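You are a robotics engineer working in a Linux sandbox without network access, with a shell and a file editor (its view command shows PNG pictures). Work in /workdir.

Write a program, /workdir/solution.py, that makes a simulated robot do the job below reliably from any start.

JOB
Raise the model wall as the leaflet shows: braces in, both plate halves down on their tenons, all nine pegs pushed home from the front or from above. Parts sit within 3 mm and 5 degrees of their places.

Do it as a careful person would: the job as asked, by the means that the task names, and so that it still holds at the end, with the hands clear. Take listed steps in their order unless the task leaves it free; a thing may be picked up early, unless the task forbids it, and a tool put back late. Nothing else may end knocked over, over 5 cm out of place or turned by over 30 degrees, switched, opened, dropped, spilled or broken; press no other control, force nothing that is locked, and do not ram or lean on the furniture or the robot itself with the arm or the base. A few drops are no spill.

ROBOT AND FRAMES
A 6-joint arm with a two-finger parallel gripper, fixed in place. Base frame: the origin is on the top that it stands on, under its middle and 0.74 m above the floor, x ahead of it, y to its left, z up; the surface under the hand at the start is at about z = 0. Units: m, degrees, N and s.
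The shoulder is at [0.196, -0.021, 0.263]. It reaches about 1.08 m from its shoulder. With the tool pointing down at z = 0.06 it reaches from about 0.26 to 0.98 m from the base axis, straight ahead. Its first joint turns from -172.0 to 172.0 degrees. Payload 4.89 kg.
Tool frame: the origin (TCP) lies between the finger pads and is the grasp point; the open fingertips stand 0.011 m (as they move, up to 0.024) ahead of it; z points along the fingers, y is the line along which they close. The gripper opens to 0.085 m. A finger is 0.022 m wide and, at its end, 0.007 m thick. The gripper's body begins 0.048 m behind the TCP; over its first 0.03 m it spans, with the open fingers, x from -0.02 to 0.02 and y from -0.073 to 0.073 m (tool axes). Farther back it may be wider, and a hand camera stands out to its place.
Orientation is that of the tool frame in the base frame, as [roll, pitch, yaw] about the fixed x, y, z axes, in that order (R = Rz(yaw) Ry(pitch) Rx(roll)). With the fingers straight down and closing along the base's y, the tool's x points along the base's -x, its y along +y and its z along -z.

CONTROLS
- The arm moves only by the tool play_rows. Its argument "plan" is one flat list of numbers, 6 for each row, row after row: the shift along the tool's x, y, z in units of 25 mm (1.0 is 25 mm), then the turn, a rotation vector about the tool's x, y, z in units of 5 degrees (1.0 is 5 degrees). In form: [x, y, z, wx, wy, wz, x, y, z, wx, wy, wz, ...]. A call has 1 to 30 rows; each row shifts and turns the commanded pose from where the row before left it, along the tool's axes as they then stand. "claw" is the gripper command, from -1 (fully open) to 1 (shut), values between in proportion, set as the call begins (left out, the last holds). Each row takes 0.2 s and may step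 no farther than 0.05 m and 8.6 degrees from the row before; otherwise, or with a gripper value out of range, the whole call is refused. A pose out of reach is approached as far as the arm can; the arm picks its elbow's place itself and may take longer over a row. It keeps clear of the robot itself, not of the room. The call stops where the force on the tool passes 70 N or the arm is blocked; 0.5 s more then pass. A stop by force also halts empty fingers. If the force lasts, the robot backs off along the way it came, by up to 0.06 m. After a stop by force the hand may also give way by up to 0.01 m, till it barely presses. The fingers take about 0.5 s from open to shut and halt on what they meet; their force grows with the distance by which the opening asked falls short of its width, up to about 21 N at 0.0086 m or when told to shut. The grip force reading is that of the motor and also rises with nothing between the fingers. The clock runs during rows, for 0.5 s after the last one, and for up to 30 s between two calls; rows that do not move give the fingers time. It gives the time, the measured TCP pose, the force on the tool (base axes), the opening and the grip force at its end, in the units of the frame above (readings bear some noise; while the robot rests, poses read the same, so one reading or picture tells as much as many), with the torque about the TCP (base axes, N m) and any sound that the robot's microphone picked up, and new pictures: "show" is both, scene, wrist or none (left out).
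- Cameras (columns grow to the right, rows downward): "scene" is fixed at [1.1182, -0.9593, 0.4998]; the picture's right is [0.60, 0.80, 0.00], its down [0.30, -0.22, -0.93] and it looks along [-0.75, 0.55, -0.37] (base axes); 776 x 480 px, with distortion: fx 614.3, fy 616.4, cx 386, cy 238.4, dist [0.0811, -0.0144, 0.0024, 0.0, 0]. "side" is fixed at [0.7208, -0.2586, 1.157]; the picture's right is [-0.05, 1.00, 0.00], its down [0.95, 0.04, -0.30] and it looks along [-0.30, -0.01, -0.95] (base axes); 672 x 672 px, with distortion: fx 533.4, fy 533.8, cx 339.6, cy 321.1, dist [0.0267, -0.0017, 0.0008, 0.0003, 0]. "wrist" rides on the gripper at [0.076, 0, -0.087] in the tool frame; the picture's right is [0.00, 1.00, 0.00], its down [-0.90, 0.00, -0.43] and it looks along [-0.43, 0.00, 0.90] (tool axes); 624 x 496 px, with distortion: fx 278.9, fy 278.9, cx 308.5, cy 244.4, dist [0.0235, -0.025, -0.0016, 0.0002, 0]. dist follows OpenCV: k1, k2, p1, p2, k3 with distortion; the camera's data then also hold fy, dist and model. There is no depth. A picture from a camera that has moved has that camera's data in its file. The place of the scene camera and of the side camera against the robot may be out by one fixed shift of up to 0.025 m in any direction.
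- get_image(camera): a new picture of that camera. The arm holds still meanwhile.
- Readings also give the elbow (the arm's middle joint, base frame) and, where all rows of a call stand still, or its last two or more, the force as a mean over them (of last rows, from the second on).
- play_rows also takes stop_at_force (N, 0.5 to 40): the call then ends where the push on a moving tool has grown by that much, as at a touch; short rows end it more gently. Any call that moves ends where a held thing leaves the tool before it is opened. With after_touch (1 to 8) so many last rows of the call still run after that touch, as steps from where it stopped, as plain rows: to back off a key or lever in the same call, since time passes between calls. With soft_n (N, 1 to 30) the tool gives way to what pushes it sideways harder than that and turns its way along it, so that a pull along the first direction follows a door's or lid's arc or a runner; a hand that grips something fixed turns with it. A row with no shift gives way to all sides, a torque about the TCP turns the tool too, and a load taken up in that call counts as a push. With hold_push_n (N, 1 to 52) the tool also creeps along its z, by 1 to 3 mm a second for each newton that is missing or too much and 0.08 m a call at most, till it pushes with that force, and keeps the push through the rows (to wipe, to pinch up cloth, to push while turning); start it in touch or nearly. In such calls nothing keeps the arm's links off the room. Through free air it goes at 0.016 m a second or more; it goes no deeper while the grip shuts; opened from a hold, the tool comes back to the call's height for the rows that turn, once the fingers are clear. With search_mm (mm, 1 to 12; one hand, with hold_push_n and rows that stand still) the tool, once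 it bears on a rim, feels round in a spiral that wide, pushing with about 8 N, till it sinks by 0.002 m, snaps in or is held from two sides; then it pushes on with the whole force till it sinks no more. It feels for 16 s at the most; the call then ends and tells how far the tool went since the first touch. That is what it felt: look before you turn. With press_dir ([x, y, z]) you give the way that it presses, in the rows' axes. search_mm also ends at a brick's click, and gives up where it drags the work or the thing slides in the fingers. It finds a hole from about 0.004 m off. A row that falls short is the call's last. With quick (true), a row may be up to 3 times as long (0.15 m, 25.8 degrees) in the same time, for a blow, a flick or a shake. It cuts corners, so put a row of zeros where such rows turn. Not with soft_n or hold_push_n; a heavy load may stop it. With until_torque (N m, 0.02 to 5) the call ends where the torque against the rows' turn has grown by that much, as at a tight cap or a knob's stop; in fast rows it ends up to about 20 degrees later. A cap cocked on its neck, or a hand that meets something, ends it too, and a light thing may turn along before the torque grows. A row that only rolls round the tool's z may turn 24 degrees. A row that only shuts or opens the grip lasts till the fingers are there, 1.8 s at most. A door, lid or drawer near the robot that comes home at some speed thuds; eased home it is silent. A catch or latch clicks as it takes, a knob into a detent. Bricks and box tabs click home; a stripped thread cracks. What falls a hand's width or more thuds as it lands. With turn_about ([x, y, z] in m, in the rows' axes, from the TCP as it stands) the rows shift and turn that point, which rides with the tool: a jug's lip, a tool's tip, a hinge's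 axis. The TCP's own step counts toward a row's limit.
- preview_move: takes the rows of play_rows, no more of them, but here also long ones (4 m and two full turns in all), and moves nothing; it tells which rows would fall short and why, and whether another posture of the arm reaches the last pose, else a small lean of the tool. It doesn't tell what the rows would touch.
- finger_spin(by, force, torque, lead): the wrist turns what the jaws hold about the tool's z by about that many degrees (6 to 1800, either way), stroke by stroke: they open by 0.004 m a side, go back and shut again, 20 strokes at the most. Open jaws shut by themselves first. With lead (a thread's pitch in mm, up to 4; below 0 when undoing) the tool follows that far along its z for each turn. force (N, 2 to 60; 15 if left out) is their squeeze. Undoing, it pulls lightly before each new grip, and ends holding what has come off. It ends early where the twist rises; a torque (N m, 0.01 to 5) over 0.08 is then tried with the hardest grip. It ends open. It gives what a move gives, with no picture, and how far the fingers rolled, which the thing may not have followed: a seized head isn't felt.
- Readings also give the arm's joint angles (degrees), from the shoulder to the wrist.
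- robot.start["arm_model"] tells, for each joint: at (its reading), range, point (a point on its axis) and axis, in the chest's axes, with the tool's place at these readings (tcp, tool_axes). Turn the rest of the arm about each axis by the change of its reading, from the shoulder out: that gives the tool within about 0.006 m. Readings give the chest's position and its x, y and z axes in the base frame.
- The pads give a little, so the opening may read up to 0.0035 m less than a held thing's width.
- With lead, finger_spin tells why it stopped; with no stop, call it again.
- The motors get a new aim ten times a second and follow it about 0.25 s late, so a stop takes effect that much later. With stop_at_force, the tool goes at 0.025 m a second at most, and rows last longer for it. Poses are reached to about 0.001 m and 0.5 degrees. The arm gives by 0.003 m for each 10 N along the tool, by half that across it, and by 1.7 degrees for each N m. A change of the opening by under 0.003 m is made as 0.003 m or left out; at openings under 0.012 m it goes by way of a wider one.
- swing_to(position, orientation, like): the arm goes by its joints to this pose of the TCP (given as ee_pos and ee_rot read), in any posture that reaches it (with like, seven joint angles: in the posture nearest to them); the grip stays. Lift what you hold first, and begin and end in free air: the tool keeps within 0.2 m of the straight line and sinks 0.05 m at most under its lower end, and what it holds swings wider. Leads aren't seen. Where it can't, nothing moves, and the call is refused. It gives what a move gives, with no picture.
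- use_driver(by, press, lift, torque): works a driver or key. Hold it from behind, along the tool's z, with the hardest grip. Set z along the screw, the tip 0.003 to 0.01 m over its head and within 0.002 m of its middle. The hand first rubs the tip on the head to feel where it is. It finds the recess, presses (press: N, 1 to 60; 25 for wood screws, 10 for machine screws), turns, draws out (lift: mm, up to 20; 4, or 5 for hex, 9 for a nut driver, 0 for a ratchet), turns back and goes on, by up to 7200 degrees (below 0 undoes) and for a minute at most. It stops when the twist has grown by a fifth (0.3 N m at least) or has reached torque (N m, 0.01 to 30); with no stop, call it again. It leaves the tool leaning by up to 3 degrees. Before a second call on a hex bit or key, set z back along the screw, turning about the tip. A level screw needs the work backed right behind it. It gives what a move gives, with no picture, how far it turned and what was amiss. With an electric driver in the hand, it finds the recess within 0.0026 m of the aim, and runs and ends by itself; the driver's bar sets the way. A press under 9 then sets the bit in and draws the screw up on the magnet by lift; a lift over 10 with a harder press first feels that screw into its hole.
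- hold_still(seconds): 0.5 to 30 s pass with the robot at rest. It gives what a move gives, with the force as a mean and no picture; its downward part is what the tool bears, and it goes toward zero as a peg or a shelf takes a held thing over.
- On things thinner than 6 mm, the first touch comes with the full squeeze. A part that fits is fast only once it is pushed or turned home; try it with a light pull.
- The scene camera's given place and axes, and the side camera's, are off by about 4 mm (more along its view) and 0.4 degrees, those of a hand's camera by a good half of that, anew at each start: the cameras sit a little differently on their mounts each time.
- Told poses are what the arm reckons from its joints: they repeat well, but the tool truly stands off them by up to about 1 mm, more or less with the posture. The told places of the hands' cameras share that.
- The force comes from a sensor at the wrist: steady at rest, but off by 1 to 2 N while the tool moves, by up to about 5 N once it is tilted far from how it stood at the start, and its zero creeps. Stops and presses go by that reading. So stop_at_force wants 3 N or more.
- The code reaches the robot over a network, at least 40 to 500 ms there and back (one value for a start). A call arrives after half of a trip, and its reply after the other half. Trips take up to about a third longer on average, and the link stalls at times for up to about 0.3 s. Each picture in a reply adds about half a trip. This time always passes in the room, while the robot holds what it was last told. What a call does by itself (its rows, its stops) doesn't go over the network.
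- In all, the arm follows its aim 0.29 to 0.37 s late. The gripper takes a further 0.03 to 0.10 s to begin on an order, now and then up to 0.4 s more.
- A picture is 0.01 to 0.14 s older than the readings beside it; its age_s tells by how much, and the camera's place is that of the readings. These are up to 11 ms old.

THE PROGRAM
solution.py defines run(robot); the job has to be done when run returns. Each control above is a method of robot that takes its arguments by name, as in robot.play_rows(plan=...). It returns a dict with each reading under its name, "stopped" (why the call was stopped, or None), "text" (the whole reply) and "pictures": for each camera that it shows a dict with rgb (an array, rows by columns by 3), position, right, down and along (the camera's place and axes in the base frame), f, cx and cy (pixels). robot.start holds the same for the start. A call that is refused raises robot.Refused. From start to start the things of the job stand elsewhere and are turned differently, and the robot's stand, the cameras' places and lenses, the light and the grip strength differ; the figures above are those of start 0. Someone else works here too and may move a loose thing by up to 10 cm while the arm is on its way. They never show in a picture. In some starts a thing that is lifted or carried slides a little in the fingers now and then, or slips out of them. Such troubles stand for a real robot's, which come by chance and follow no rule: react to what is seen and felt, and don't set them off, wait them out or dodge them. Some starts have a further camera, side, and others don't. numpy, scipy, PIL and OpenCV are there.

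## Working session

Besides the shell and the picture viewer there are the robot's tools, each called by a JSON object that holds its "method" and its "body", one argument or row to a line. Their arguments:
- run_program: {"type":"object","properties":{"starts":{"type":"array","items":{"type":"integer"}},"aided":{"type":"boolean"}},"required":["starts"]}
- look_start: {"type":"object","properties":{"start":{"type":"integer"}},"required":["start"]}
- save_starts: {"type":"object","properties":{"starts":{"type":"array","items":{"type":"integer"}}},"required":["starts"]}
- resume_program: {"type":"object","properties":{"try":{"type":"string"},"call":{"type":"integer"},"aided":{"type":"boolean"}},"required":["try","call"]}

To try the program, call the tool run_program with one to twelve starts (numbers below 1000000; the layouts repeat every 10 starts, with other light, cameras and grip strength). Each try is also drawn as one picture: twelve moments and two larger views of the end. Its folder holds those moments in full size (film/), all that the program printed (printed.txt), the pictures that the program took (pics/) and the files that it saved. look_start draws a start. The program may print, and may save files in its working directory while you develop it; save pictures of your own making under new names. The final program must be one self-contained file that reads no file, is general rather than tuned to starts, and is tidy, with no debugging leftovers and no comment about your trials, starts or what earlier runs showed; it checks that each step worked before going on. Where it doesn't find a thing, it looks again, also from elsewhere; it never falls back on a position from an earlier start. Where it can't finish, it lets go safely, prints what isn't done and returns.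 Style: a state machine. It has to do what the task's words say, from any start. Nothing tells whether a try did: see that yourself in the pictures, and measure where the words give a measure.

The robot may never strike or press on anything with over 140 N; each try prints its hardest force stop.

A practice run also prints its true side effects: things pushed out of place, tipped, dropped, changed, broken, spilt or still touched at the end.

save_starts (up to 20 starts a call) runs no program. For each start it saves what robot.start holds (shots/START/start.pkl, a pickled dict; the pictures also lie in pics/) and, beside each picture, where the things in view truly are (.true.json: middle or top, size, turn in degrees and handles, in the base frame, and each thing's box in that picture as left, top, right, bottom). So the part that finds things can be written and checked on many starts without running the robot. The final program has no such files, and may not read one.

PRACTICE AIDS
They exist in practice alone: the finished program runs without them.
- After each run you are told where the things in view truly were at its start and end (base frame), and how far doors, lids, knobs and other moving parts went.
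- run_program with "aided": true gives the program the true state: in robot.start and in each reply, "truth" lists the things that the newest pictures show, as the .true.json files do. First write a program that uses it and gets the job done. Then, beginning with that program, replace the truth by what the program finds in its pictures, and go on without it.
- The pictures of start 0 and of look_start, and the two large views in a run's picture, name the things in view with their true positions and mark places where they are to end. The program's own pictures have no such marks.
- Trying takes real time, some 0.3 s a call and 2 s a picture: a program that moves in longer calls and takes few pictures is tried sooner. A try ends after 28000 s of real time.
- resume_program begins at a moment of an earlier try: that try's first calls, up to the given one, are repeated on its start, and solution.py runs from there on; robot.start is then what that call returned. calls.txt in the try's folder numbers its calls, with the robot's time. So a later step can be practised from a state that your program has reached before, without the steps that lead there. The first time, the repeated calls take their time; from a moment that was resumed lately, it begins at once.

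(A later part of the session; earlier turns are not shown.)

```bash
cd /workdir && cat src/10_geometry.py src/20_shapes.py src/30_hand.py
```

```text
import itertools

import cv2
import numpy as np
from scipy.spatial import ConvexHull
from scipy.spatial.transform import Rotation

MM = 0.001
DEG = np.pi / 180
EX, EY, EZ = np.eye(3)


# ---------------------------------------------------------------- poses

def unit(v):
    v = np.asarray(v, float)
    return v / (np.linalg.norm(v, axis=-1, keepdims=True) + 1e-12)


def pose(position=(0, 0, 0), rotation=None):
    T = np.eye(4)
    T[:3, 3] = position
    if rotation is not None:
        T[:3, :3] = rotation
    return T


def shift(x=0.0, y=0.0, z=0.0):
    return pose((x, y, z))


def spin(rotvec):
    return cv2.Rodrigues(np.asarray(rotvec, float).reshape(3, 1))[0]


def turn(axis, degrees):
    return pose(rotation=spin(np.asarray(axis) * degrees * DEG))


def twist(x):
    return pose(x[:3], spin(x[3:]))


def rotvec(T):
    return Rotation.from_matrix(T[:3, :3]).as_rotvec()


def inverse(T):
    return np.linalg.inv(T)


def apply(T, points):
    return points @ T[:3, :3].T + T[:3, 3]


def moved(T, offset):
    return pose(T[:3, 3] + offset, T[:3, :3])


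def axes(z, x):
    """The rotation with this z axis whose x axis is nearest to x."""
    z = unit(z)
    x = unit(x - z * (z @ x))
    return np.column_stack([x, np.cross(z, x), z])


def apart(A, B):
    """Distance (m) and angle (degrees) between two poses."""
    cosine = (np.trace(A[:3, :3].T @ B[:3, :3]) - 1) / 2
    return np.linalg.norm(A[:3, 3] - B[:3, 3]), np.arccos(np.clip(cosine, -1, 1)) / DEG


def line(A, B, step, angle=7.0):
    """Evenly spaced poses from after A up to B."""
    distance, degrees = apart(A, B)
    count = int(max(1, np.ceil(distance / step), np.ceil(degrees / angle)))
    rotation = rotvec(inverse(A) @ B)
    return [pose(A[:3, 3] + s * (B[:3, 3] - A[:3, 3]), A[:3, :3] @ spin(s * rotation))
            for s in np.arange(1, count + 1) / count]


# ---------------------------------------------------------------- the kit's shapes
# The wall's frame: x to the right as seen from the front, y to the back, z up,
# with the origin on the bench under the middle post. Drawings are in mm.

def rectangle(centre, u, v):
    return [np.asarray(centre, float) + a * u + b * v for a, b in ((-1, -1), (1, -1), (1, 1), (-1, 1))]


def ring(centre, u, v, diameter, sides=12):
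    angles = (np.arange(sides) + 0.5) * 2 * np.pi / sides
    radius = diameter / 2 / np.cos(np.pi / sides)
    return [np.asarray(centre, float) + radius * (np.cos(a) * u + np.sin(a) * v) for a in angles]


def box(x0, x1, y0, y1, z0, z1):
    return [[(x0, y0, z), (x1, y0, z), (x1, y1, z), (x0, y1, z)] for z in (z0, z1)]


def tenon(root, along, u, v, length, width, thickness, chamfer):
    sections = ((0, 0), (length - chamfer, 0), (length, chamfer))
    return [rectangle(root + s * along, (width / 2 - less) * u, (thickness / 2 - less) * v) for s, less in sections]


def hull_planes(points):
    planes = ConvexHull(points).equations
    return planes[np.unique(np.round(planes, 5) + 0.0, axis=0, return_index=True)[1]]


class Shape:
    """Convex solids, each a stack of sections, and the rims of the holes in their faces.

    It keeps sample points on the edges (to be matched with pictures) and on the faces.
    """

    BEVEL = 0.65 * MM

    def __init__(self, solids, rims=(), bevelled=0, rounded=(), step=2 * MM):
        solids = [np.array(s, float) * MM for s in solids]
        self.solids = [s.reshape(-1, 3) for s in solids]
        self.corners = np.vstack(self.solids)
        self.hulls = [hull_planes(corners) for corners in self.solids]
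        self.centre = (self.corners.min(0) + self.corners.max(0)) / 2
        self.half = self.corners.max(0) - self.centre
        self.radius = np.linalg.norm(self.corners - self.centre, axis=1).max()
        edges = []
        for k, solid in enumerate(solids):
            pairs = [(a, b) for section in solid for a, b in zip(section, np.roll(section, 1, 0))]
            pairs += list(zip(solid[:-1].reshape(-1, 3), solid[1:].reshape(-1, 3)))
            for a, b in pairs:
                planes = self.hulls[k]
                n1, n2 = planes[np.argsort(-(planes[:, :3] @ (a + b) / 2 + planes[:, 3]))[:2], :3]
                edges.append((a, b, n1, n2, self.BEVEL * (k < bevelled), False, k in rounded))
        for rim in rims:
            rim = np.array(rim, float) * MM
            for a, b in zip(rim, np.roll(rim, 1, 0)):
                inward = unit(rim.mean(0) - (a + b) / 2)
                edges.append((a, b, inward, inward, 0.0, True, False))
        self._sample_edges(edges, step)
        self.outline = np.vstack([self.corners, self.point[~self.rim][::4]])

    def depth(self, points):
        """How far points lie outside the shape, at least (below zero inside)."""
        return np.min([(points @ h[:, :3].T + h[:, 3]).max(-1) for h in self.hulls], axis=0)

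    def _sample_edges(self, edges, step):
        rows = []
        for number, (a, b, *rest) in enumerate(edges):
            count = max(1, int(np.linalg.norm(b - a) / step))
            rows += [(a + (i + 0.5) / count * (b - a), unit(b - a), number * 100 + i // 12, *rest)
                     for i in range(count)]
        point, tangent, group, n1, n2, bevel, rim, smooth = map(np.array, zip(*rows))
        u = unit(np.cross(tangent, (0.31, 0.57, 0.76)))
        v = np.cross(tangent, u)
        filled = sum(self.depth(point + 0.2 * MM * (np.cos(a) * u + np.sin(a) * v)) < 1e-6
                     for a in np.arange(24) * np.pi / 12 + 0.0123)
        keep = rim | (filled < 11) | (smooth & (filled < 14))
        self.point, self.tangent, self.group = point[keep], tangent[keep], group[keep]
        self.n1, self.n2, self.bevel = n1[keep], n2[keep], bevel[keep]
        self.rim, self.smooth = rim[keep], (smooth & ((n1 * n2).sum(1) > 0.9))[keep]

    def hides(self, points, eye):
        """Which of the points can't be seen from the eye (all in the shape's frame)."""
        hidden = np.zeros(len(points), bool)
        sight = eye - points
        along = np.clip(((self.centre - points) * sight).sum(1) / (sight * sight).sum(1), 0, 1)
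        near = np.flatnonzero(np.linalg.norm(points + along[:, None] * sight - self.centre, axis=1) < self.radius)
        for hull in self.hulls if len(near) else ():
            height = points[near] @ hull[:, :3].T + hull[:, 3] + 0.03 * MM
            slope = sight[near] @ hull[:, :3].T
            crossing = -height / np.where(np.abs(slope) < 1e-12, 1e-12, slope)
            enter = np.where(slope <= -1e-12, crossing, 0).max(1)
            leave = np.where(slope > -1e-12, crossing, 1).min(1)
            hidden[near] |= np.maximum(enter, 0) < np.minimum(leave, 1)
        return hidden


POSTS_X = (-215, 0, 235)
SILL_TOP, POST_HEIGHT, PLATE_HEIGHT, HALF_DEPTH = 44, 144, 48, 22
POST_WIDTH, BRACE_RUN = 40, 60
PEG_HOLE_Z, LAP_PEG_X = 10.5, 34
LOWER_HOLES_X, UPPER_HOLES_X = (-215, -135, -80, 0), (80, 155, 235)
BLOCK_TOP, BLOCK_PITCH = 50, 40
PEG_HEAD, PEG_SHANK = 18, 44


def sill_shape():
    rims = [rectangle((x, 0, SILL_TOP), 15.3 * EX, 8.25 * EY) for x in POSTS_X]
    return Shape([box(-247, 267, -22, 22, 12, SILL_TOP), box(-265, 285, -50, 50, 0, 12)], rims, bevelled=2)


def post_shape():
    solids = [box(-20, 20, -22, 22, 0, POST_HEIGHT),
              tenon(0 * EZ, -EZ, EX, EY, 26, 30.1, 16.1, 1.5),
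              tenon(POST_HEIGHT * EZ, EZ, EX, EY, 21, 30.1, 12.1, 2)]
    rims = [rectangle((s * 20, 0, POST_HEIGHT - BRACE_RUN), 5.2 * EY, 12.05 * EZ) for s in (-1, 1)]
    rims += [ring((0, s * 6.05, POST_HEIGHT + PEG_HOLE_Z), EX, EZ, 7.6) for s in (-1, 1)]
    return Shape(solids, rims, bevelled=1)


def brace_shape():
    """x runs along the brace, y points to its long side and z goes through its holes."""
    half = BRACE_RUN / np.sqrt(2)
    solids = [[[(10.5 - half, -10.5, z), (half - 10.5, -10.5, z), (half + 10.5, 10.5, z), (-half - 10.5, 10.5, z)]
               for z in (-9, 9)]]
    rims = []
    for s in (-1, 1):
        root, along, across = s * half * EX, unit((s, -1, 0)), unit((s, 1, 0))
        solids.append(tenon(root, along, across, EZ, 18.8, 24.1, 10.1, 1.7))
        rims += [ring(root + 10.4 * along + z * EZ, EX, EY, 7.6) for z in (-5.05, 5.05)]
    return Shape(solids, rims, bevelled=1)


def side_holes(places):
    return [ring((x, s * HALF_DEPTH, PEG_HOLE_Z), EX, EZ, 7.1) for x in places for s in (-1, 1)]


def lower_plate_shape():
    rims = side_holes(LOWER_HOLES_X) + [rectangle((0, 0, 24), 15.3 * EX, 6.3 * EY)]
    rims += [ring((s * LAP_PEG_X, 0, 24), EX, EY, 7.5) for s in (-1, 1)]
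    return Shape([box(-247, -50.2, -22, 22, 0, 48), box(-50.2, 50, -22, 22, 0, 24)], rims, bevelled=1)


def upper_plate_shape():
    rims = side_holes(UPPER_HOLES_X) + [ring((s * LAP_PEG_X, 0, 48), EX, EY, 7.5) for s in (-1, 1)]
    return Shape([box(50.2, 267, -22, 22, 0, 48), box(-50, 50.2, -22, 22, 24, 48)], rims, bevelled=2)


def peg_shape():
    """z runs from the tip to the head; the origin is under the head."""
    head = [ring(z * EZ, EX, EY, width, 8) for z, width in ((0, 12.8), (PEG_HEAD - 1, 12.8))]
    shank = [ring(z * EZ, EX, EY, width, 24) for z, width in ((-PEG_SHANK, 4), (4 - PEG_SHANK, 7), (0, 7))]
    return Shape([head, shank], rounded=(1,), step=1.2 * MM)


SILL, POST, BRACE, PEG = sill_shape(), post_shape(), brace_shape(), peg_shape()
LOWER, UPPER = lower_plate_shape(), upper_plate_shape()
BLOCK = Shape([box(-60, 60, -60, 60, 0, BLOCK_TOP)], bevelled=1)


class Thing:
    """A shape and its pose: in the base frame, or in the tool's frame while it is held."""

    def __init__(self, shape, T, held=False):
        self.shape, self.pose, self.held = shape, T, held
        self.misses = []

    def at(self, tool):
        return tool @ self.pose if self.held else self.pose

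    @property
    def centre(self):
        return apply(self.pose, self.shape.centre)


# ---------------------------------------------------------------- the hand's shape (tool frame)

FULL_OPENING = 85 * MM
FITTINGS = [box(58, 98, -16, 16, -122, -80), box(-62, -30, -18, 18, -130, -82)]


def fingertip(opening):
    """How far the fingertips stand ahead of the TCP."""
    return np.sqrt((57.15 * MM) ** 2 - (opening / 2 - 5 * MM) ** 2) - 32.4 * MM


def hand_solids(opening):
    """Convex pieces (mm) that enclose the gripper; the two pads come first."""
    w, tip = opening / 2 / MM, fingertip(opening) / MM
    elbow_y, elbow_z = w + 25.5, tip - 90

    def section(half_x, y0, y1, z):
        return [(-half_x, y0, z), (half_x, y0, z), (half_x, y1, z), (-half_x, y1, z)]

    finger = [[section(11, w, w + 6.5, tip), section(11, w, w + 6.5, tip - 37.5)],
              [section(7, w + 6.5, w + 12, tip - 6), section(8, w + 6.5, w + 14, tip - 40)],
              [section(13, w + 2, w + 14, tip - 38), section(13, w + 1.5, w + 14.5, tip - 46),
               section(18, 6, 20, -77)],
              [section(13, w + 8, w + 31, tip - 39), section(14, w + 8, w + 32, tip - 50),
               section(14, 25, max(elbow_y + 3, 63), min(elbow_z, -76)), section(14, 25, max(elbow_y, 50), -98)]]
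    solids = [[[(x, s * y, z) for x, y, z in part] for part in solid] for solid in finger for s in (-1, 1)]
    solids.append([section(18, -32, 32, -58), section(37, -38, 38, -92), section(38, -38, 38, -150)])
    return solids


def hand_points(opening):
    """Points all over the gripper and its camera."""
    points = []
    for k, solid in enumerate(np.array(s, float) * MM for s in hand_solids(opening) + FITTINGS):
        spacing = (6 if k < 4 else 12) * MM
        for near, far in zip(solid, solid[1:]):
            count = int(np.ceil(np.linalg.norm(far - near, axis=1).max() / spacing))
            for section in np.linspace(near, far, count + 1):
                for a, b in zip(section, np.roll(section, 1, 0)):
                    points += list(np.linspace(a, b, int(np.ceil(np.linalg.norm(b - a) / (1.8 * spacing))), endpoint=False))
    return np.array(points)
```

```bash
cd /workdir && cat dev/hooks.py dev/ex7.py
```

```text
# ---- dev hooks
import pickle, time
np.set_printoptions(precision=2, suppress=True, linewidth=200)
LOG = []
_View_init = View.__init__
def _vi(self, picture, camera, tool, opening):
    _View_init(self, picture, camera, tool, opening)
    self.number = len(LOG); LOG.append(1)
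    pickle.dump(dict(picture=picture, tool=tool, mount=camera.mount, opening=opening), open('view%03d.pkl' % self.number, 'wb'))
View.__init__ = _vi
def six(T):
    return np.concatenate([T[:3, 3] / MM, rotvec(T) / DEG])
import io
CALLS = [0]
VERBOSE = False
class Counting:
    def __init__(s, r): s.r = r; s.start = r.start; s.Refused = r.Refused
    def __getattr__(s, n):
        f = getattr(s.r, n)
        def g(**k):
            CALLS[0] += 1
            r = f(**k)
            if isinstance(r, dict) and (r.get('stopped') or 'out of reach' in r.get('text', '')) and VERBOSE: print('   !', CALLS[0], r['text'][:400].replace('\n', ' | '))
            return r
        return g
def _registry():
    return [SILL, BLOCK, LOWER, UPPER, POST, BRACE, PEG, STAND, LEAFLET] + [g for s in (POST, BRACE, PEG, LOWER, UPPER) for g in GRIPS[s]]
def checkpoint(obj):
    reg = {id(o): k for k, o in enumerate(_registry())}
    G = globals()
    class P(pickle.Pickler):
        def persistent_id(s, o):
            if isinstance(o, Counting): return 'robot'
            if isinstance(o, type) and G.get(o.__name__) is o and o.__module__ == Thing.__module__: return 'cls:' + o.__name__
            return reg.get(id(o))
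    P(open('state%04d.pkl' % CALLS[0], 'wb')).dump(obj)
def restore(path, robot):
    reg = _registry()
    G = globals()
    class U(pickle.Unpickler):
        def persistent_load(s, k): return robot if k == 'robot' else G[k[4:]] if isinstance(k, str) else reg[k]
    CALLS[0] = int(path[-8:-4])
    return U(open(path, 'rb')).load()
def save_fit(name, views, things):
    reg = _registry()
    pickle.dump(([v.number for v in views], [(reg.index(t.shape), t.pose, t.held) for t in things]), open('fit%03d_%s.pkl' % (views[-1].number, name), 'wb'))
def gx(g): return '%s s%.2f n%d' % ((g.x / np.repeat([MM, DEG], 3)).round(1), g.support, g.samples)

def r1(x): return np.round(x, 1)
def refind(b, t):
    room = b.room
    c = t.centre * (1, 1, 0); room.things.remove(t)
    views = [b.view(c, 0.4)]
    found = Finder(views, [x for x in room.things if not (x.shape is PEG and x not in b.built)], pose(c), (-.3, .3, -.3, .3), 3 * MM).find(t.shape, 1, True)
    print(' refound', found[0].centre - c); room.things += found
def job(b, h, places):
    arm, room, part, place = b.arm, b.room, h.part, h.place
    arm.grip(h.opening)
    view = b.travel(part.pose @ h.grip.taking @ shift(z=-0.06))
    if part.shape is PEG:
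        pegs = [t for t in room.things if t.shape is PEG and t not in b.built]
        g = b.fit([b.block] + pegs, [view], pose(part.centre), (2, 2, 1.5, 0.2, 0.2, 1))
    else:
        g = b.fit([part], [view], pose(part.centre), (2, 2, 1.5, 0.2, 0.2, 1))
    print(place.name, 'lying', gx(g)); save_fit('lying', [view], room.things)
    if g.support < 0.6:
        refind(b, part)
        return
    goal = part.pose @ h.grip.taking
    s = arm.play(line(arm.aim, goal, 0.005), stop_at_force=6)
    e = inverse(arm.tool) @ goal
    f0 = arm.force
    arm.grip(0)
    print(' approach', s, r1(six(e)), 'width', arm.opening, arm.reply['gripper_force'], arm.force - f0)
    part.pose, part.held, room.held = shift(e[0, 3], 0, e[2, 3]) @ inverse(h.grip.pose) @ inverse(h.symmetry), True, part
    s = arm.play(line(arm.aim, moved(arm.aim, 0.06 * EZ), 0.005), stop_at_force=25)
    view = arm.look()
    print(' held', s, gx(b.fit_load([view])), arm.force - f0); save_fit('held', [view], room.things)
    R = b.wall[:3, :3]; way = R @ place.way
    seat = b.wall @ place.seat
    stand = moved(seat @ inverse(part.pose), -(place.travel + 0.012) * way)
    peeks = {BRACE: [-0.035 * place.way - 0.035 * EY], LOWER: [(0, -.055, .01)], UPPER: [(0, -.055, .01)]}.get(part.shape, [])
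    views = [b.travel(moved(stand, R @ p)) for p in peeks]
    views.append(b.travel(stand))
    print(' load', gx(b.fit_load(views)))
    print(' wall', gx(b.fit_wall(views, apply(place.seat, part.shape.centre))))
    D = b.sill.pose
    for host in place.hosts:
        t = host.part
        g = b.fit([t], views, t.pose, (.4, .4, .4, .8, .8, .8) if t.shape is not BRACE else (1, 1, 1, 1.5, 1.5, 1.5), search=t.shape is BRACE)
        print('  host', gx(g), r1(six(inverse(b.sill.pose @ host.seat) @ t.pose)))
    save_fit('stand', views, room.things)
    if len(place.hosts) == 1:
        D = place.hosts[0].part.pose @ inverse(place.hosts[0].seat)
    elif place.hosts:
        tops = [np.array([x.seat[0, 3] + (0.03 * -x.way[0] if x.shape is BRACE else 0), 0, 0.207]) for x in place.hosts if x.shape is not LOWER]
        offs = np.array([apply(inverse(D) @ x.part.pose @ inverse(x.seat), p) - p for x, p in zip(place.hosts, tops)])
        print('  tops', r1(offs.ravel() / MM))
        D = D @ pose(offs.mean(0) * (1, 1, 0) + (0.0005 * (part.shape is UPPER), 0, 0))
    seat = D @ place.seat
    goal = seat @ inverse(part.pose)
    way = D[:3, :3] @ place.way
    entry = place.travel + (0.003 if part.shape is UPPER else 0)
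    tip = {POST: (0, 0, -26), BRACE: (-55, -13, 0), PEG: (0, 0, -44), LOWER: (-110, 0, 0), UPPER: (150, 0, 0)}[part.shape]
    tip = apply(part.pose, np.array(tip) * MM)
    arm.settle(moved(goal, -(entry + 0.003) * way), tip, way)
    def state():
        return np.concatenate([R.T @ (apply(arm.tool, tip) - apply(goal, tip)) / MM, R.T @ (arm.force - f0)]).round(1)
    f0 = arm.force; m0 = arm.moment; print(' at entry', state()[:3], r1(rotvec(arm.tool @ inverse(goal)) / DEG))
    limit = {POST: 10, BRACE: 10, PEG: 30}.get(part.shape, 25)
    last = 0
    for k in range(int((entry + 0.003 + (0.003 if part.shape is BRACE else 0.012)) / 0.003)):
        s = arm.play(line(arm.aim, moved(arm.aim, 0.003 * way), 0.002))
        f = np.linalg.norm(arm.force - f0)
        if abs(f - last) > 2: print('   ', state(), R.T @ (arm.moment - m0), s or ''); last = f
        if f > limit: break
    depth = -(arm.tool[:3, 3] - goal[:3, 3]) @ way
    view = View(arm.robot.get_image(camera='wrist')['pictures']['wrist'], arm.camera, arm.tool, arm.opening)
    print(' load', gx(b.fit_load([view])), 'depth %.1f' % (depth / MM)); save_fit('in', [view], room.things)
    if depth > place.travel * 0.5: raise Trouble('stuck')
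    arm.play(line(arm.aim, goal if part.shape is BRACE else arm.tool, 0.002))
    part.pose, part.held, room.held = arm.tool @ part.pose, False, None
    arm.grip(h.grip.width + 0.012)
    view = arm.look(line(arm.aim, arm.aim @ shift(z=-0.05), 0.01))
    b.built.append(part); place.part = part; place.home = True
    b.fit_wall([view], apply(place.seat, part.shape.centre))
    g = b.fit([part], [view], part.pose, (1, 1, 1, 1, 1, 1))
    print(' after', gx(g), r1(six(inverse(b.sill.pose @ place.seat) @ part.pose))); save_fit('after', [view], room.things)

def run(robot):
    robot = Counting(robot)
    if RESUME:
        b, places = restore(RESUME, robot)
    else:
        b = Bench(robot); b.survey(); places = leaflet()
    planner = Planner(b.room, b.wall)
    for n in range(JOBS):
        checkpoint((b, places))
        todo = [p for p in places if not p.home]
        if not todo: break
        parts = [t for t in b.room.things if t.shape is todo[0].shape and t not in b.built]
        h = planner.first([p for p in todo if p.shape is POST], parts) if todo[0].shape is POST else planner.best(todo[0], parts)
        try: job(b, h, places)
        except Trouble as e:
            print('TROUBLE', e)
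            if 'left the tool' not in str(e): return
            h.part.pose, h.part.held, b.room.held = b.arm.tool @ h.part.pose, False, None
            b.arm.aim = b.arm.tool; t = h.part; t.pose = moved(t.pose, -0.5 * EZ); refind(b, t)
    checkpoint((b, places))
RESUME = '/workdir/runs/020_start1/state0021.pkl'
JOBS = 10
```

{"method": "resume_program", "body": {
  "try": "runs/020_start1",
  "call": 21
}}

```text
start 1: the program ran to its end; ended at 295 s after 123 calls; force stops 0; side effects: wm brace0 is still touched; picture: runs/021_start1/film.png
truly, at the start (base frame, m): model post middle [0.527, -0.424, 0.02], turned 91.0 degrees; model post middle [0.439, -0.399, 0.02], turned 83.0 degrees; model post middle [0.544, -0.187, 0.02], turned 86.0 degrees; knee brace middle [0.422, -0.207, 0.009], turned 101.0 degrees; knee brace middle [0.433, -0.062, 0.009], turned 116.0 degrees; knee brace middle [0.539, 0.041, 0.009], turned 80.0 degrees; knee brace middle [0.428, 0.138, 0.009], turned 97.0 degrees; lower plate half middle [0.323, -0.602, 0.024], turned 171.0 degrees; upper plate half middle [0.394, -0.71, 0.024], turned 178.0 degrees; headed peg middle [0.31, 0.12, 0.037], turned 65.0 degrees; headed peg middle [0.274, 0.137, 0.037], turned 65.0 degrees; headed peg middle [0.237, 0.154, 0.037], turned 65.0 degrees; headed peg middle [0.327, 0.156, 0.037], turned 65.0 degrees; headed peg middle [0.29, 0.173, 0.037], turned 65.0 degrees; headed peg middle [0.254, 0.19, 0.037], turned 65.0 degrees; headed peg middle [0.344, 0.192, 0.037], turned 65.0 degrees
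truly, at the end (base frame, m): model post middle [0.32, -0.475, 0.114], turned -90.0 degrees; model post middle [0.32, -0.26, 0.114], turned 90.0 degrees; model post middle [0.32, -0.025, 0.114], turned 90.0 degrees; knee brace middle [0.354, -0.373, 0.162], turned -90.0 degrees; knee brace middle [0.433, -0.062, 0.009], turned 116.0 degrees; knee brace middle [0.32, -0.428, 0.161], turned -90.0 degrees; knee brace middle [0.428, 0.138, 0.009], turned 97.0 degrees; lower plate half middle [0.323, -0.602, 0.024], turned 171.0 degrees; upper plate half middle [0.394, -0.71, 0.024], turned 178.0 degrees; headed peg middle [0.31, 0.12, 0.037], turned 65.0 degrees; headed peg middle [0.274, 0.137, 0.037], turned 65.0 degrees; headed peg middle [0.237, 0.154, 0.037], turned 65.0 degrees; headed peg middle [0.327, 0.156, 0.037], turned 65.0 degrees; headed peg middle [0.29, 0.173, 0.037], turned 65.0 degrees; headed peg middle [0.254, 0.19, 0.037], turned 65.0 degrees; headed peg middle [0.344, 0.192, 0.037], turned 65.0 degrees
0 [-0.6 -0.4  0.5]
 held None [ 0.4  0.3 -0.3  0.1  0.1 -0. ] s0.97 n154 [ 0.1 -0.2 -1.7]
 load [ 0.1  0.  -0.1 -0.  -0.1  0. ] s0.97 n148
 wall [0.2 0.2 0.3 0.1 0.1 0. ] s0.92 n203
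 at entry [ 0.4  0.  28.7] [ 0.1 -0.1  0. ]
    [ 0.4 -0.3  0.3  1.3  0.   9.1] [0.01 0.   0.04] 
    [ 1.  -0.3  0.1  2.7  0.8 22.6] [ 0.03 -0.2   0.02] 
 load [-0.1 -0.  -0.2  0.1  0.2  0.1] s1.00 n118 depth -0.0
 after [-0.6 -0.  -0.  -0.   0.4  0. ] s0.92 n252 [-0.3 -0.2  0.4 -0.1 -0.3  0. ]
left post lying [-0.3  0.7 -0.2  0.1 -0.   0.1] s0.96 n288
 approach None [ 0.2 -0.3  0.3  0.  -0.2  0. ] width 0.044 26.2 [-0.1  0.4  0.1]
 held None [ 0.7  0.3  0.1 -0.  -0.3  0.1] s0.97 n150 [ 0.3  0.1 -1.4]
 load [-0.  -0.   0.1  0.1  0.   0.1] s0.98 n150
 wall [-0.3 -0.  -0.1 -0.2  0.  -0.1] s0.95 n200
 at entry [ 0.2  0.5 28.6] [ 0.1 -0.1 -0.1]
    [-0.3  0.1  0.9  1.2 -0.8  9.9] [0.12 0.21 0.04] 
 load [ 0.   0.  -0.1 -0.1  0.1 -0.1] s0.90 n120 depth 0.9
 after [ 0.2 -0.1 -0.  -0.  -0.2  0.2] s0.87 n252 [ 0.2 -0.   0.9  0.2  0.1  0.2]
middle post lying [-0.1 -0.4 -0.5  0.  -0.   0.1] s0.93 n278
 approach None [-0.1  0.4  0.6 -0.1  0.1  0.1] width 0.044 25.8 [ 0.7 -0.1 -0.4]
 held None [ 0.1  0.2 -0.5  0.3  0.1  0.4] s0.96 n153 [ 0.8 -0.1 -1.7]
 load [ 0.1 -0.   0.1  0.  -0.   0.1] s0.93 n153
 wall [ 0.9  0.3 -0.3 -0.1  0.4 -0.2] s0.98 n270
 at entry [ 0.7  0.1 29.6] [0.2 0.3 0.2]
    [ 0.6 -0.2  0.9 -0.1  0.9  5. ] [-0.03  0.05 -0.02] 
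    [ 0.5 -0.1  0.8  0.4 -0.1 14.7] [-0.01 -0.1  -0.15] 
 load [-0.   0.  -0.   0.1 -0.   0. ] s0.91 n127 depth 0.7
 after [-0.1  0.2  0.   0.1  0.1  0.5] s0.94 n266 [ 0.1 -0.2  0.8  0.1 -0.3  0.5]
brace 1 lying [-0.2 -0.9  0.3  0.1 -0.1  0. ] s0.93 n251
 approach None [-0.7 -1.3  0.1 -0.2 -0.1 -0.1] width 0.0213 26.0 [ 0.5 -0.1  0.5]
 held None [ 0.3  0.2 -0.3 -0.4  0.1  0.1] s0.89 n192 [ 0.   0.  -1.1]
 load [ 0.  -0.  -0.2 -0.  -0.  -0. ] s0.85 n382
 wall [-0.4 -0.1 -0.1  0.4 -0.1 -0.4] s0.68 n1012
  host [ 0.  -1.5 -0.2 -0.6  0.   0.1] s0.77 n486 [ 0.2 -1.6  0.7 -0.4  0.1  0.3]
 at entry [21.5  0.2 -0.1] [-0.  -0.1 -0.3]
    [-2.5  0.1  0.8  2.6  0.5  3.3] [ 0.07 -0.06 -0.08] 
 load [ 1.   0.1 -0.9 -0.   0.3  0. ] s0.97 n79 depth -2.5
 after [ 1.2  2.4 -0.1  0.2  0.   1.5] s0.98 n155 [ 0.6  1.5 -1.3  0.3 -0.8  1.6]
brace 2 lying [ 0.2  0.   0.4  0.  -0.1 -0.1] s0.93 n251
 approach None [ 0.2  0.3  0.3 -0.2 -0.2 -0.2] width 0.0213 25.7 [ 0.3 -0.2  0.2]
 held None [-0.5  0.3  0.  -0.3 -0.2 -0. ] s0.91 n188 [ 0.5  0.3 -0.9]
TROUBLE no clear route
```

```bash
cd /workdir && cat src/40_vision.py src/45_finder.py
```

```text
# ---------------------------------------------------------------- pictures and edge fitting

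def camera_pose(picture):
    rotation = np.column_stack([picture["right"], picture["down"], picture["along"]])
    return pose(picture["position"], Rotation.from_matrix(rotation).as_matrix())


def lookup(image, pixels, interpolation=cv2.INTER_LINEAR):
    pixels = np.asarray(pixels, np.float32)
    grid = pixels if pixels.ndim == 3 else pixels[:, None]
    values = cv2.remap(image, grid[..., 0], grid[..., 1], interpolation, borderMode=cv2.BORDER_REPLICATE)
    return values if pixels.ndim == 3 else values[:, 0]


class HandCamera:
    """Where the camera sits on the tool: at first as it is told, then as calibrated."""

    def __init__(self, mount):
        self.mount = mount


class View:
    """One picture of the hand's camera."""

    def __init__(self, picture, camera, tool, opening):
        self.image = picture["rgb"].astype(np.float32)
        self.lens = {key: picture[key] for key in ("f", "fy", "cx", "cy", "dist")}
        self.camera, self.tool, self.opening = camera, tool, opening
        self.open_area = np.pad(np.ones(np.array(self.image.shape[:2]) - 8, np.uint8), 4)
        self.open_area = self.without([apply(self.tool, np.reshape(s, (-1, 3)) * MM) for s in hand_solids(opening)])

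    @property
    def eye(self):
        return self.tool @ self.camera.mount

    def pixels(self, local):
        """Where points, given in the camera's frame, appear."""
        depth = np.maximum(local[..., 2], 1e-3)
        x, y = np.clip(local[..., 0] / depth, -1.45, 1.45), np.clip(local[..., 1] / depth, -1.2, 1.2)
        k1, k2, p1, p2, k3 = self.lens["dist"]
        r = np.minimum(x * x + y * y, 2.4)
        gain = 1 + r * (k1 + r * (k2 + r * k3))
        return np.stack([self.lens["f"] * (x * gain + 2 * p1 * x * y + p2 * (r + 2 * x * x)) + self.lens["cx"],
                         self.lens["fy"] * (y * gain + 2 * p2 * x * y + p1 * (r + 2 * y * y)) + self.lens["cy"]], -1)

    def project(self, points):
        return self.pixels(apply(inverse(self.eye), points))

    def without(self, solids):
        """The open part of the picture, less what these convex solids (their corners) cover."""
        area = self.open_area.copy()
        for corners in solids:
            local = apply(inverse(self.eye), np.linspace(corners[:, None], corners[None], 5).reshape(-1, 3))
            local = local[local[:, 2] > 10 * MM]
            if len(local):
                cv2.fillConvexPoly(area, cv2.convexHull(np.round(self.pixels(local)).astype(np.int32)), 0)
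        return cv2.erode(area, np.ones((5, 5), np.uint8))

    def sees(self, points, things):
        """Which of the points (base frame) lie in the picture and are hidden by none of the things."""
        seen = lookup(self.open_area, self.project(points), cv2.INTER_NEAREST) > 0
        seen &= apply(inverse(self.eye), points)[:, 2] > 30 * MM
        for thing in things:
            index = np.flatnonzero(seen)
            if len(index):
                back = inverse(thing.at(self.tool))
                seen[index] = ~thing.shape.hides(apply(back, points[index]), apply(back, self.eye[:3, 3]))
        return seen

    def worth(self, thing):
        """How well the view shows a thing: whole and near is best."""
        points = apply(thing.at(self.tool), thing.shape.outline)
        return self.sees(points, ()).mean() ** 2 / np.linalg.norm(points.mean(0) - self.eye[:3, 3])

    def profiles(self, pixels, normals, reach):
        """The colour steps met along each normal, every half pixel: offsets, sizes and signed brightness."""
        offsets = np.arange(-reach - 1, reach + 1.1, 0.5)
        across = pixels[:, None] + offsets[None, :, None] * normals[:, None]
        tangents = normals[:, None, ::-1] * (-1, 1)
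        colour = sum(lookup(self.image, across + s * tangents, cv2.INTER_CUBIC) for s in (-1.3, 0, 1.3)) / 3
        step = colour[:, 2:] - colour[:, :-2]
        gain = np.sqrt(130 / (colour.mean((1, 2)) + 25))[:, None]
        return offsets[1:-1], np.linalg.norm(step, axis=2) * gain, step.mean(2)


class Edges:
    """The edge samples of a thing that a view should show."""

    def __init__(self, thing, view, things, farthest):
        shape, T = thing.shape, thing.at(view.tool)
        sight = apply(inverse(T), view.eye[:3, 3]) - shape.point
        distance = np.linalg.norm(sight, axis=1)
        sight = unit(sight)
        facing1, facing2 = (shape.n1 * sight).sum(1), (shape.n2 * sight).sum(1)
        crease = facing1 * facing2 > 0
        points = apply(T, shape.point)
        usable = (distance < farthest) & (points[:, 2] > 2 * MM) & ~(shape.smooth & crease)
        usable &= np.abs((shape.tangent * sight).sum(1)) < 0.97
        index = np.flatnonzero(usable)
        if len(index):
            index = index[view.sees(points[index], [thing] + [t for t in things if t is not thing])]
        self.thing, self.view, self.count = thing, view, len(index)
        if not self.count:
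            return
        self.point, self.rim, self.crease = shape.point[index], shape.rim[index], crease[index]
        pixels = view.project(points[index])

        def heading(directions):
            return view.project(points[index] + 0.5 * MM * directions[index] @ T[:3, :3].T) - pixels

        along = unit(heading(shape.tangent))
        self.normal = along[:, ::-1] * (-1, 1)
        n1, n2 = shape.n1, shape.n2
        cosine = (n1 * n2).sum(1, keepdims=True)
        on_face1, on_face2 = unit(cosine * n1 - n2), unit(cosine * n2 - n1)
        side1 = (heading(np.where(shape.rim[:, None], n1, on_face1)) * self.normal).sum(1)
        side2 = (heading(on_face2) * self.normal).sum(1)
        self.side = np.sign(side1)
        self.outer1 = np.abs(side1) < np.abs(side2)
        bevel = shape.bevel[index, None]
        self.bevel1, self.bevel2 = bevel * on_face1[index], bevel * on_face2[index]
        gaps = (pixels[None] - pixels[:, None]).astype(np.float32)
        over = np.abs(np.einsum("ijk,ik->ij", gaps, self.normal.astype(np.float32)))
        beside = np.abs(np.einsum("ijk,ik->ij", gaps, along.astype(np.float32)))
        crowded = ((over > 0.5) & (over < 2.4) & (beside < 2.5) & (np.abs(along @ along.T) > 0.95)).any(1)
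        groups, members, sizes = np.unique(shape.group[index], return_inverse=True, return_counts=True)
        self.share = np.where(crowded & ~self.rim, 0.1, 1.0) / (0.3 ** 2 + sizes[members] * 0.1 ** 2)

    def steps(self, reach):
        """The model's points in the base frame, and the picture's edges around them."""
        points = apply(self.thing.at(self.view.tool), self.point)
        offsets, size, rise = self.view.profiles(self.view.project(points), self.normal, reach)
        peak = np.zeros(size.shape, bool)
        peak[:, 1:-1] = (size[:, 1:-1] >= size[:, :-2]) & (size[:, 1:-1] > size[:, 2:])
        darker1 = rise * self.side[:, None] < 0
        peak &= darker1 | ~self.rim[:, None]
        return points, offsets, size, darker1, peak * np.clip((size - 4) / 18, 0, 1)

    def gradient(self, points):
        """Pixels along the normal for each metre that a point moves."""
        here = self.view.project(points)
        return np.stack([((self.view.project(points + 1e-4 * e) - here) * self.normal).sum(1) for e in np.eye(3)], 1) / 1e-4

    def match(self, reach):
        """Points, gradients, how far the nearest edge is (pixels), and how clear it is (0 to 1)."""
        points, offsets, size, darker1, clear = self.steps(reach)
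        best = (clear * np.exp(-(offsets / reach) ** 2)).argmax(1).clip(1, len(offsets) - 2)
        row = np.arange(self.count)
        before, top, after = size[row, best - 1], size[row, best], size[row, best + 1]
        offset = offsets[best] + 0.5 * np.clip(0.5 * (before - after) / np.minimum(before - 2 * top + after, -1e-6), -1, 1)
        gradient = self.gradient(points)
        first = np.where(self.crease, darker1[row, best], self.outer1)
        bevel = np.where(first[:, None], self.bevel1, self.bevel2) @ self.thing.at(self.view.tool)[:3, :3].T
        return points, gradient, offset - (gradient * bevel).sum(1), clear[row, best]


def leverage(frame, points, gradient):
    """Pixels for each unit of a twist in this frame."""
    local, slope = apply(inverse(frame), points), gradient @ frame[:3, :3]
    return np.hstack([slope, np.cross(local, slope)])


class Guess:
    """A pose to be refined: things that move as one, and their spread (mm, degrees) in a frame."""

    def __init__(self, things, frame, spread):
        self.things, self.frame = things, frame
        self.spread = np.array(spread, float) * np.repeat([MM, DEG], 3)
        self.starts = [thing.pose for thing in things]
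        self.x = np.zeros(6)
        self.support = self.samples = 0
        self.error = self.spread

    def set(self, x):
        self.x = x
        change = self.frame @ twist(x) @ inverse(self.frame)
        for thing, start in zip(self.things, self.starts):
            thing.pose = change @ start

    def leverage(self, view, points, gradient):
        frame = moved(self.frame, self.frame[:3, :3] @ self.x[:3])
        return leverage(view.tool @ frame if self.things[0].held else frame, points, gradient)

    def edges(self, views, things, farthest):
        found = (Edges(thing, view, things, farthest) for thing in self.things for view in views)
        return [edges for edges in found if edges.count]


def scan(guess, views, things, farthest=0.45):
    """Searches the guess's whole spread for the pose that meets most edges."""
    rng = np.random.default_rng(0)
    reach, responses, levers, weights = 20, [], [], []
    for edges in guess.edges(views, things, farthest):
        points, offsets, _, _, clear = edges.steps(reach)
        responses.append(clear)
        levers.append(guess.leverage(edges.view, points, edges.gradient(points)))
        weights.append(edges.share * np.where(edges.rim, 1.5, 1))
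    if not responses:
        return
    keep = rng.permutation(sum(map(len, weights)))[:500]
    response, lever, weight = (np.concatenate(x)[keep] for x in (responses, levers, weights))
    rows = np.arange(len(keep))[:, None]
    tries = rng.normal(size=(2500, 6)) * guess.spread * 1.2 - guess.x
    tries[0] = 0
    for blur, narrowing in ((2.2, 0.3), (1.5, 0.12), (1.0, 0.05), (0.8, 0)):
        kernel = np.exp(-0.5 * ((offsets[:, None] - offsets) / blur) ** 2)
        soft = np.pad((response[:, :, None] * kernel[None]).max(1), ((0, 0), (1, 1)))
        columns = np.clip(np.rint((lever @ tries.T - offsets[0]) * 2) + 1, 0, len(offsets) + 1).astype(int)
        score = weight @ soft[rows, columns] / weight.sum()
        score -= 0.004 * (((tries + guess.x) / guess.spread) ** 2).sum(1)
        best = tries[np.argsort(-score)[:25]]
        tries = np.vstack([best, np.repeat(best, 40, 0) + rng.normal(size=(1000, 6)) * guess.spread * narrowing])
    guess.set(guess.x + best[0])


def refine(guesses, views, things, farthest=0.45, play=0.0, free_mount=False, reaches=(3, 2.5, 2, 2)):
    """Least squares on the edges. Each view may be out by play (m); free_mount frees the camera's mount."""
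    camera = views[0].camera
    spread = np.concatenate([g.spread for g in guesses] + [np.full(3 * len(views), play + 1e-7)]
                            + [np.repeat([3 * MM, 0.3 * DEG], 3) if free_mount else np.full(6, 1e-8)])
    first_view, x = 6 * len(guesses), np.zeros(len(spread))
    x[:first_view] = np.concatenate([g.x for g in guesses])
    tools, mount = [view.tool for view in views], camera.mount
    for turn_number, reach in enumerate(reaches):
        if turn_number % 3 == 0:
            sets = [g.edges(views, things, farthest) for g in guesses]
        normal, right = np.diag(1 / spread ** 2), -x / spread ** 2
        for k, (guess, edge_sets) in enumerate(zip(guesses, sets)):
            met, total, guess.samples = np.zeros(2), np.zeros(2), 0
            for edges in edge_sets:
                points, gradient, miss, clear = edges.match(reach)
                rows = np.zeros((edges.count, len(x)))
                rows[:, 6 * k:6 * k + 6] = guess.leverage(edges.view, points, gradient)
                rows[:, -6:] = -leverage(edges.view.eye, points, gradient)
                if not edges.thing.held:
                    column = first_view + 3 * views.index(edges.view)
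                    rows[:, column:column + 3] = -gradient
                weight = edges.share * clear / (1 + (miss / (0.3 * reach)) ** 2) ** 2
                normal += rows.T @ (rows * weight[:, None])
                right += rows.T @ (weight * miss)
                shares = edges.share * np.array([~edges.rim, edges.rim])
                met += shares @ (np.minimum(2 * clear, 1) * (np.abs(miss) < 0.9))
                total += shares.sum(1)
                guess.samples += edges.count
            guess.support = (met @ (1, 3)) / (total @ (1, 3) + 1e-9)
        covariance = np.linalg.inv(normal * np.outer(spread, spread)) * np.outer(spread, spread)
        x = x + covariance @ right
        for k, guess in enumerate(guesses):
            guess.set(x[6 * k:6 * k + 6])
            guess.error = np.sqrt(np.diag(covariance)[6 * k:6 * k + 6])
        for k, (view, tool) in enumerate(zip(views, tools)):
            view.tool = moved(tool, x[first_view + 3 * k:first_view + 3 * k + 3])
        if free_mount:
            camera.mount = mount @ twist(x[-6:])
    for view, tool in zip(views, tools):
        view.tool = tool


def calibrate(thing, views):
    """Fits the camera's mount and the pose of a thing that the views show from all sides."""
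    rows, offsets = [1e-1 * np.eye(6)], [np.zeros(6)]
    for view in views:
        copy = Thing(thing.shape, thing.pose)
        guess = Guess([copy], pose(thing.centre), (4, 4, 4, 0.4, 0.4, 0.5))
        scan(guess, [view], [])
        refine([guess], [view], [])
        rows.append(guess.support ** 2 * np.hstack([np.eye(3), -view.eye[:3, :3]]))
        offsets.append(guess.support ** 2 * guess.x[:3])
    x = np.linalg.lstsq(np.vstack(rows), np.concatenate(offsets), rcond=None)[0]
    thing.pose = moved(thing.pose, x[:3])
    views[0].camera.mount = views[0].camera.mount @ pose(x[3:])
    guess = Guess([thing], pose(thing.centre), (3, 3, 1.5, 0.4, 0.4, 1))
    refine([guess], views, [], play=1.5 * MM, free_mount=True, reaches=(5, 4, 4, 3, 3, 3))
    refine([guess], views, [], play=0.3 * MM, free_mount=True)
    return guess


# ---------------------------------------------------------------- finding things on the bench

# For each shape, the sides that it can lie on.
UNDERSIDES = {SILL: [-EZ], BLOCK: [-EZ], POST: [EX, EY], BRACE: [-EZ, EY, -EY],
              LOWER: [-EZ, EZ, EY, -EY], UPPER: [-EZ, EZ, EY, -EY], PEG: [unit(EX - 0.085 * EZ), EZ]}


def resting(shape, underside):
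    """The pose of a shape that lies on this side over the origin."""
    T = pose(rotation=axes(-underside, np.roll(underside, 1)).T)
    return moved(T, -np.append(apply(T, shape.centre)[:2], apply(T, shape.corners)[:, 2].min()))


class Finder:
    """Searches a patch of the bench for wood of a given outline, then tries the edges there."""

    def __init__(self, views, known, frame, extent, cell):
        self.views, self.known, self.frame, self.cell = views, [], frame, cell
        x0, x1, y0, y1 = extent
        self.grid = np.stack(np.meshgrid(np.arange(x0, x1, cell), np.arange(y0, y1, cell), [0.0]), -1)[:, :, 0]
        # The camera flattens highlights; this undoes that.
        colours = [np.log(-np.log(1 - (cv2.GaussianBlur(view.image, (0, 0), 0.7) + 8) / 275)) for view in views]
        self.maps = [np.dstack([colour[..., :2].mean(2) - colour[..., 2], colour.mean(2)]) for colour in colours]
        self.pass_over(known)
        samples = np.concatenate([layer[np.isfinite(layer[..., 0])] for layer in self.layers(0.0)] + [[(0, 0)]])
        grey, light = np.percentile(samples[:, 0], 40), np.percentile(samples[:, 1], 65)
        # Wood is yellower than the grey bench, or else lighter.
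        self.maps = [np.clip((m[..., 0] - grey + 0.3 * np.maximum(m[..., 1] - light, 0) - 0.19) / 0.13, -1, 1).astype(np.float32)
                     for m in self.maps]

    def pass_over(self, things):
        self.known += things
        for view, values in zip(self.views, self.maps):
            values[view.without([apply(thing.at(view.tool), solid) for thing in things for solid in thing.shape.solids]) == 0] = np.nan

    def layers(self, height):
        """What each view shows over the patch at this height."""
        points = apply(self.frame, self.grid + height * EZ)
        for view, values in zip(self.views, self.maps):
            pixels = view.project(points)
            pixels[apply(inverse(view.eye), points)[..., 2] < 0.03] = 0
            yield lookup(values, pixels)

    def matches(self, shape, underside):
        """Scores and poses where the shape's cross-section fits what all views show to be wood."""
        rest = resting(shape, underside)
        top = apply(rest, shape.corners)[:, 2].max()
        height = top * {SILL: 0.2, LOWER: 0.45, PEG: 0.4}.get(shape, 0.7)
        wood = np.nan_to_num(np.fmin.reduce(list(self.layers(height)))).astype(np.float32)
        half = int((shape.radius + 0.012) / self.cell) + 1
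        across = np.arange(-half, half + 1) * self.cell
        outside = shape.depth(apply(inverse(rest), np.stack(np.meshgrid(across, across, [height]), -1)[:, :, 0]))
        inner, band = outside <= 0, (outside > 2 * MM) & (outside < 10 * MM)
        kernel = (0.55 * inner / inner.sum() - 0.45 * band / band.sum()).astype(np.float32)
        yaws = np.arange(0, 360, 3 if shape.radius > 0.14 else 6)
        scores = np.array([cv2.filter2D(wood, -1, cv2.warpAffine(kernel, cv2.getRotationMatrix2D((half, half), -float(yaw), 1),
                                                                kernel.shape), borderType=cv2.BORDER_CONSTANT) for yaw in yaws])
        found, gap = [], int(max(0.015, 0.3 * shape.radius) / self.cell)
        while len(found) < 14 and scores.max() > 0.15:
            k, row, column = np.unravel_index(scores.argmax(), scores.shape)
            found.append((scores.max(), self.frame @ pose(self.grid[row, column]) @ turn(EZ, yaws[k]) @ rest))
            scores[np.abs((yaws - yaws[k] + 180) % 360 - 180) < 25, max(row - gap, 0):row + gap, max(column - gap, 0):column + gap] = 0
        return found

    def fit(self, shape, T):
        thing = Thing(shape, T)
        guess = Guess([thing], pose(thing.centre), (4, 4, 1.5, 0.3, 0.3, min(6, 0.2 / shape.radius)))
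        views = sorted(self.views, key=lambda view: -view.worth(thing))[:3]
        scan(guess, views, self.known, farthest=1.2)
        refine([guess], views, self.known, farthest=1.2, play=1.5 * MM)
        return guess.support if guess.samples > 30 else 0.0, thing

    def find(self, shape, count=1, fallen=False):
        """Up to count things of this shape, the clearest first; fallen ones may lie on any side."""
        matches = [m for side in UNDERSIDES[shape][:None if fallen else 1] for m in self.matches(shape, side)]
        matches.sort(key=lambda match: -match[0])
        fits = []
        matches = [m for m in matches if not any(overlap(Thing(shape, m[1]), other) for other in self.known)]
        for score, T in matches[:(12 if fallen else 6) + 2 * count]:
            support, thing = self.fit(shape, T)
            if support > 0.66:
                fits.append((support + 0.3 * score, thing))
        found = []
        for _, thing in sorted(fits, key=lambda fit: -fit[0]):
            if len(found) < count and not any(overlap(thing, other) for other in found):
                found.append(thing)
        self.pass_over(found)
        return found


def overlap(a, b):
    """Whether two things would take up the same room."""
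    def sunk(a, b):
        core = np.vstack([solid.mean(0) + s * (solid - solid.mean(0)) for solid in a.shape.solids for s in (0, 0.3, 0.6)])
        return (b.shape.depth(apply(inverse(b.pose) @ a.pose, core)) < 0).mean()

    return not (a.held or b.held) and max(sunk(a, b), sunk(b, a)) > 0.2
```

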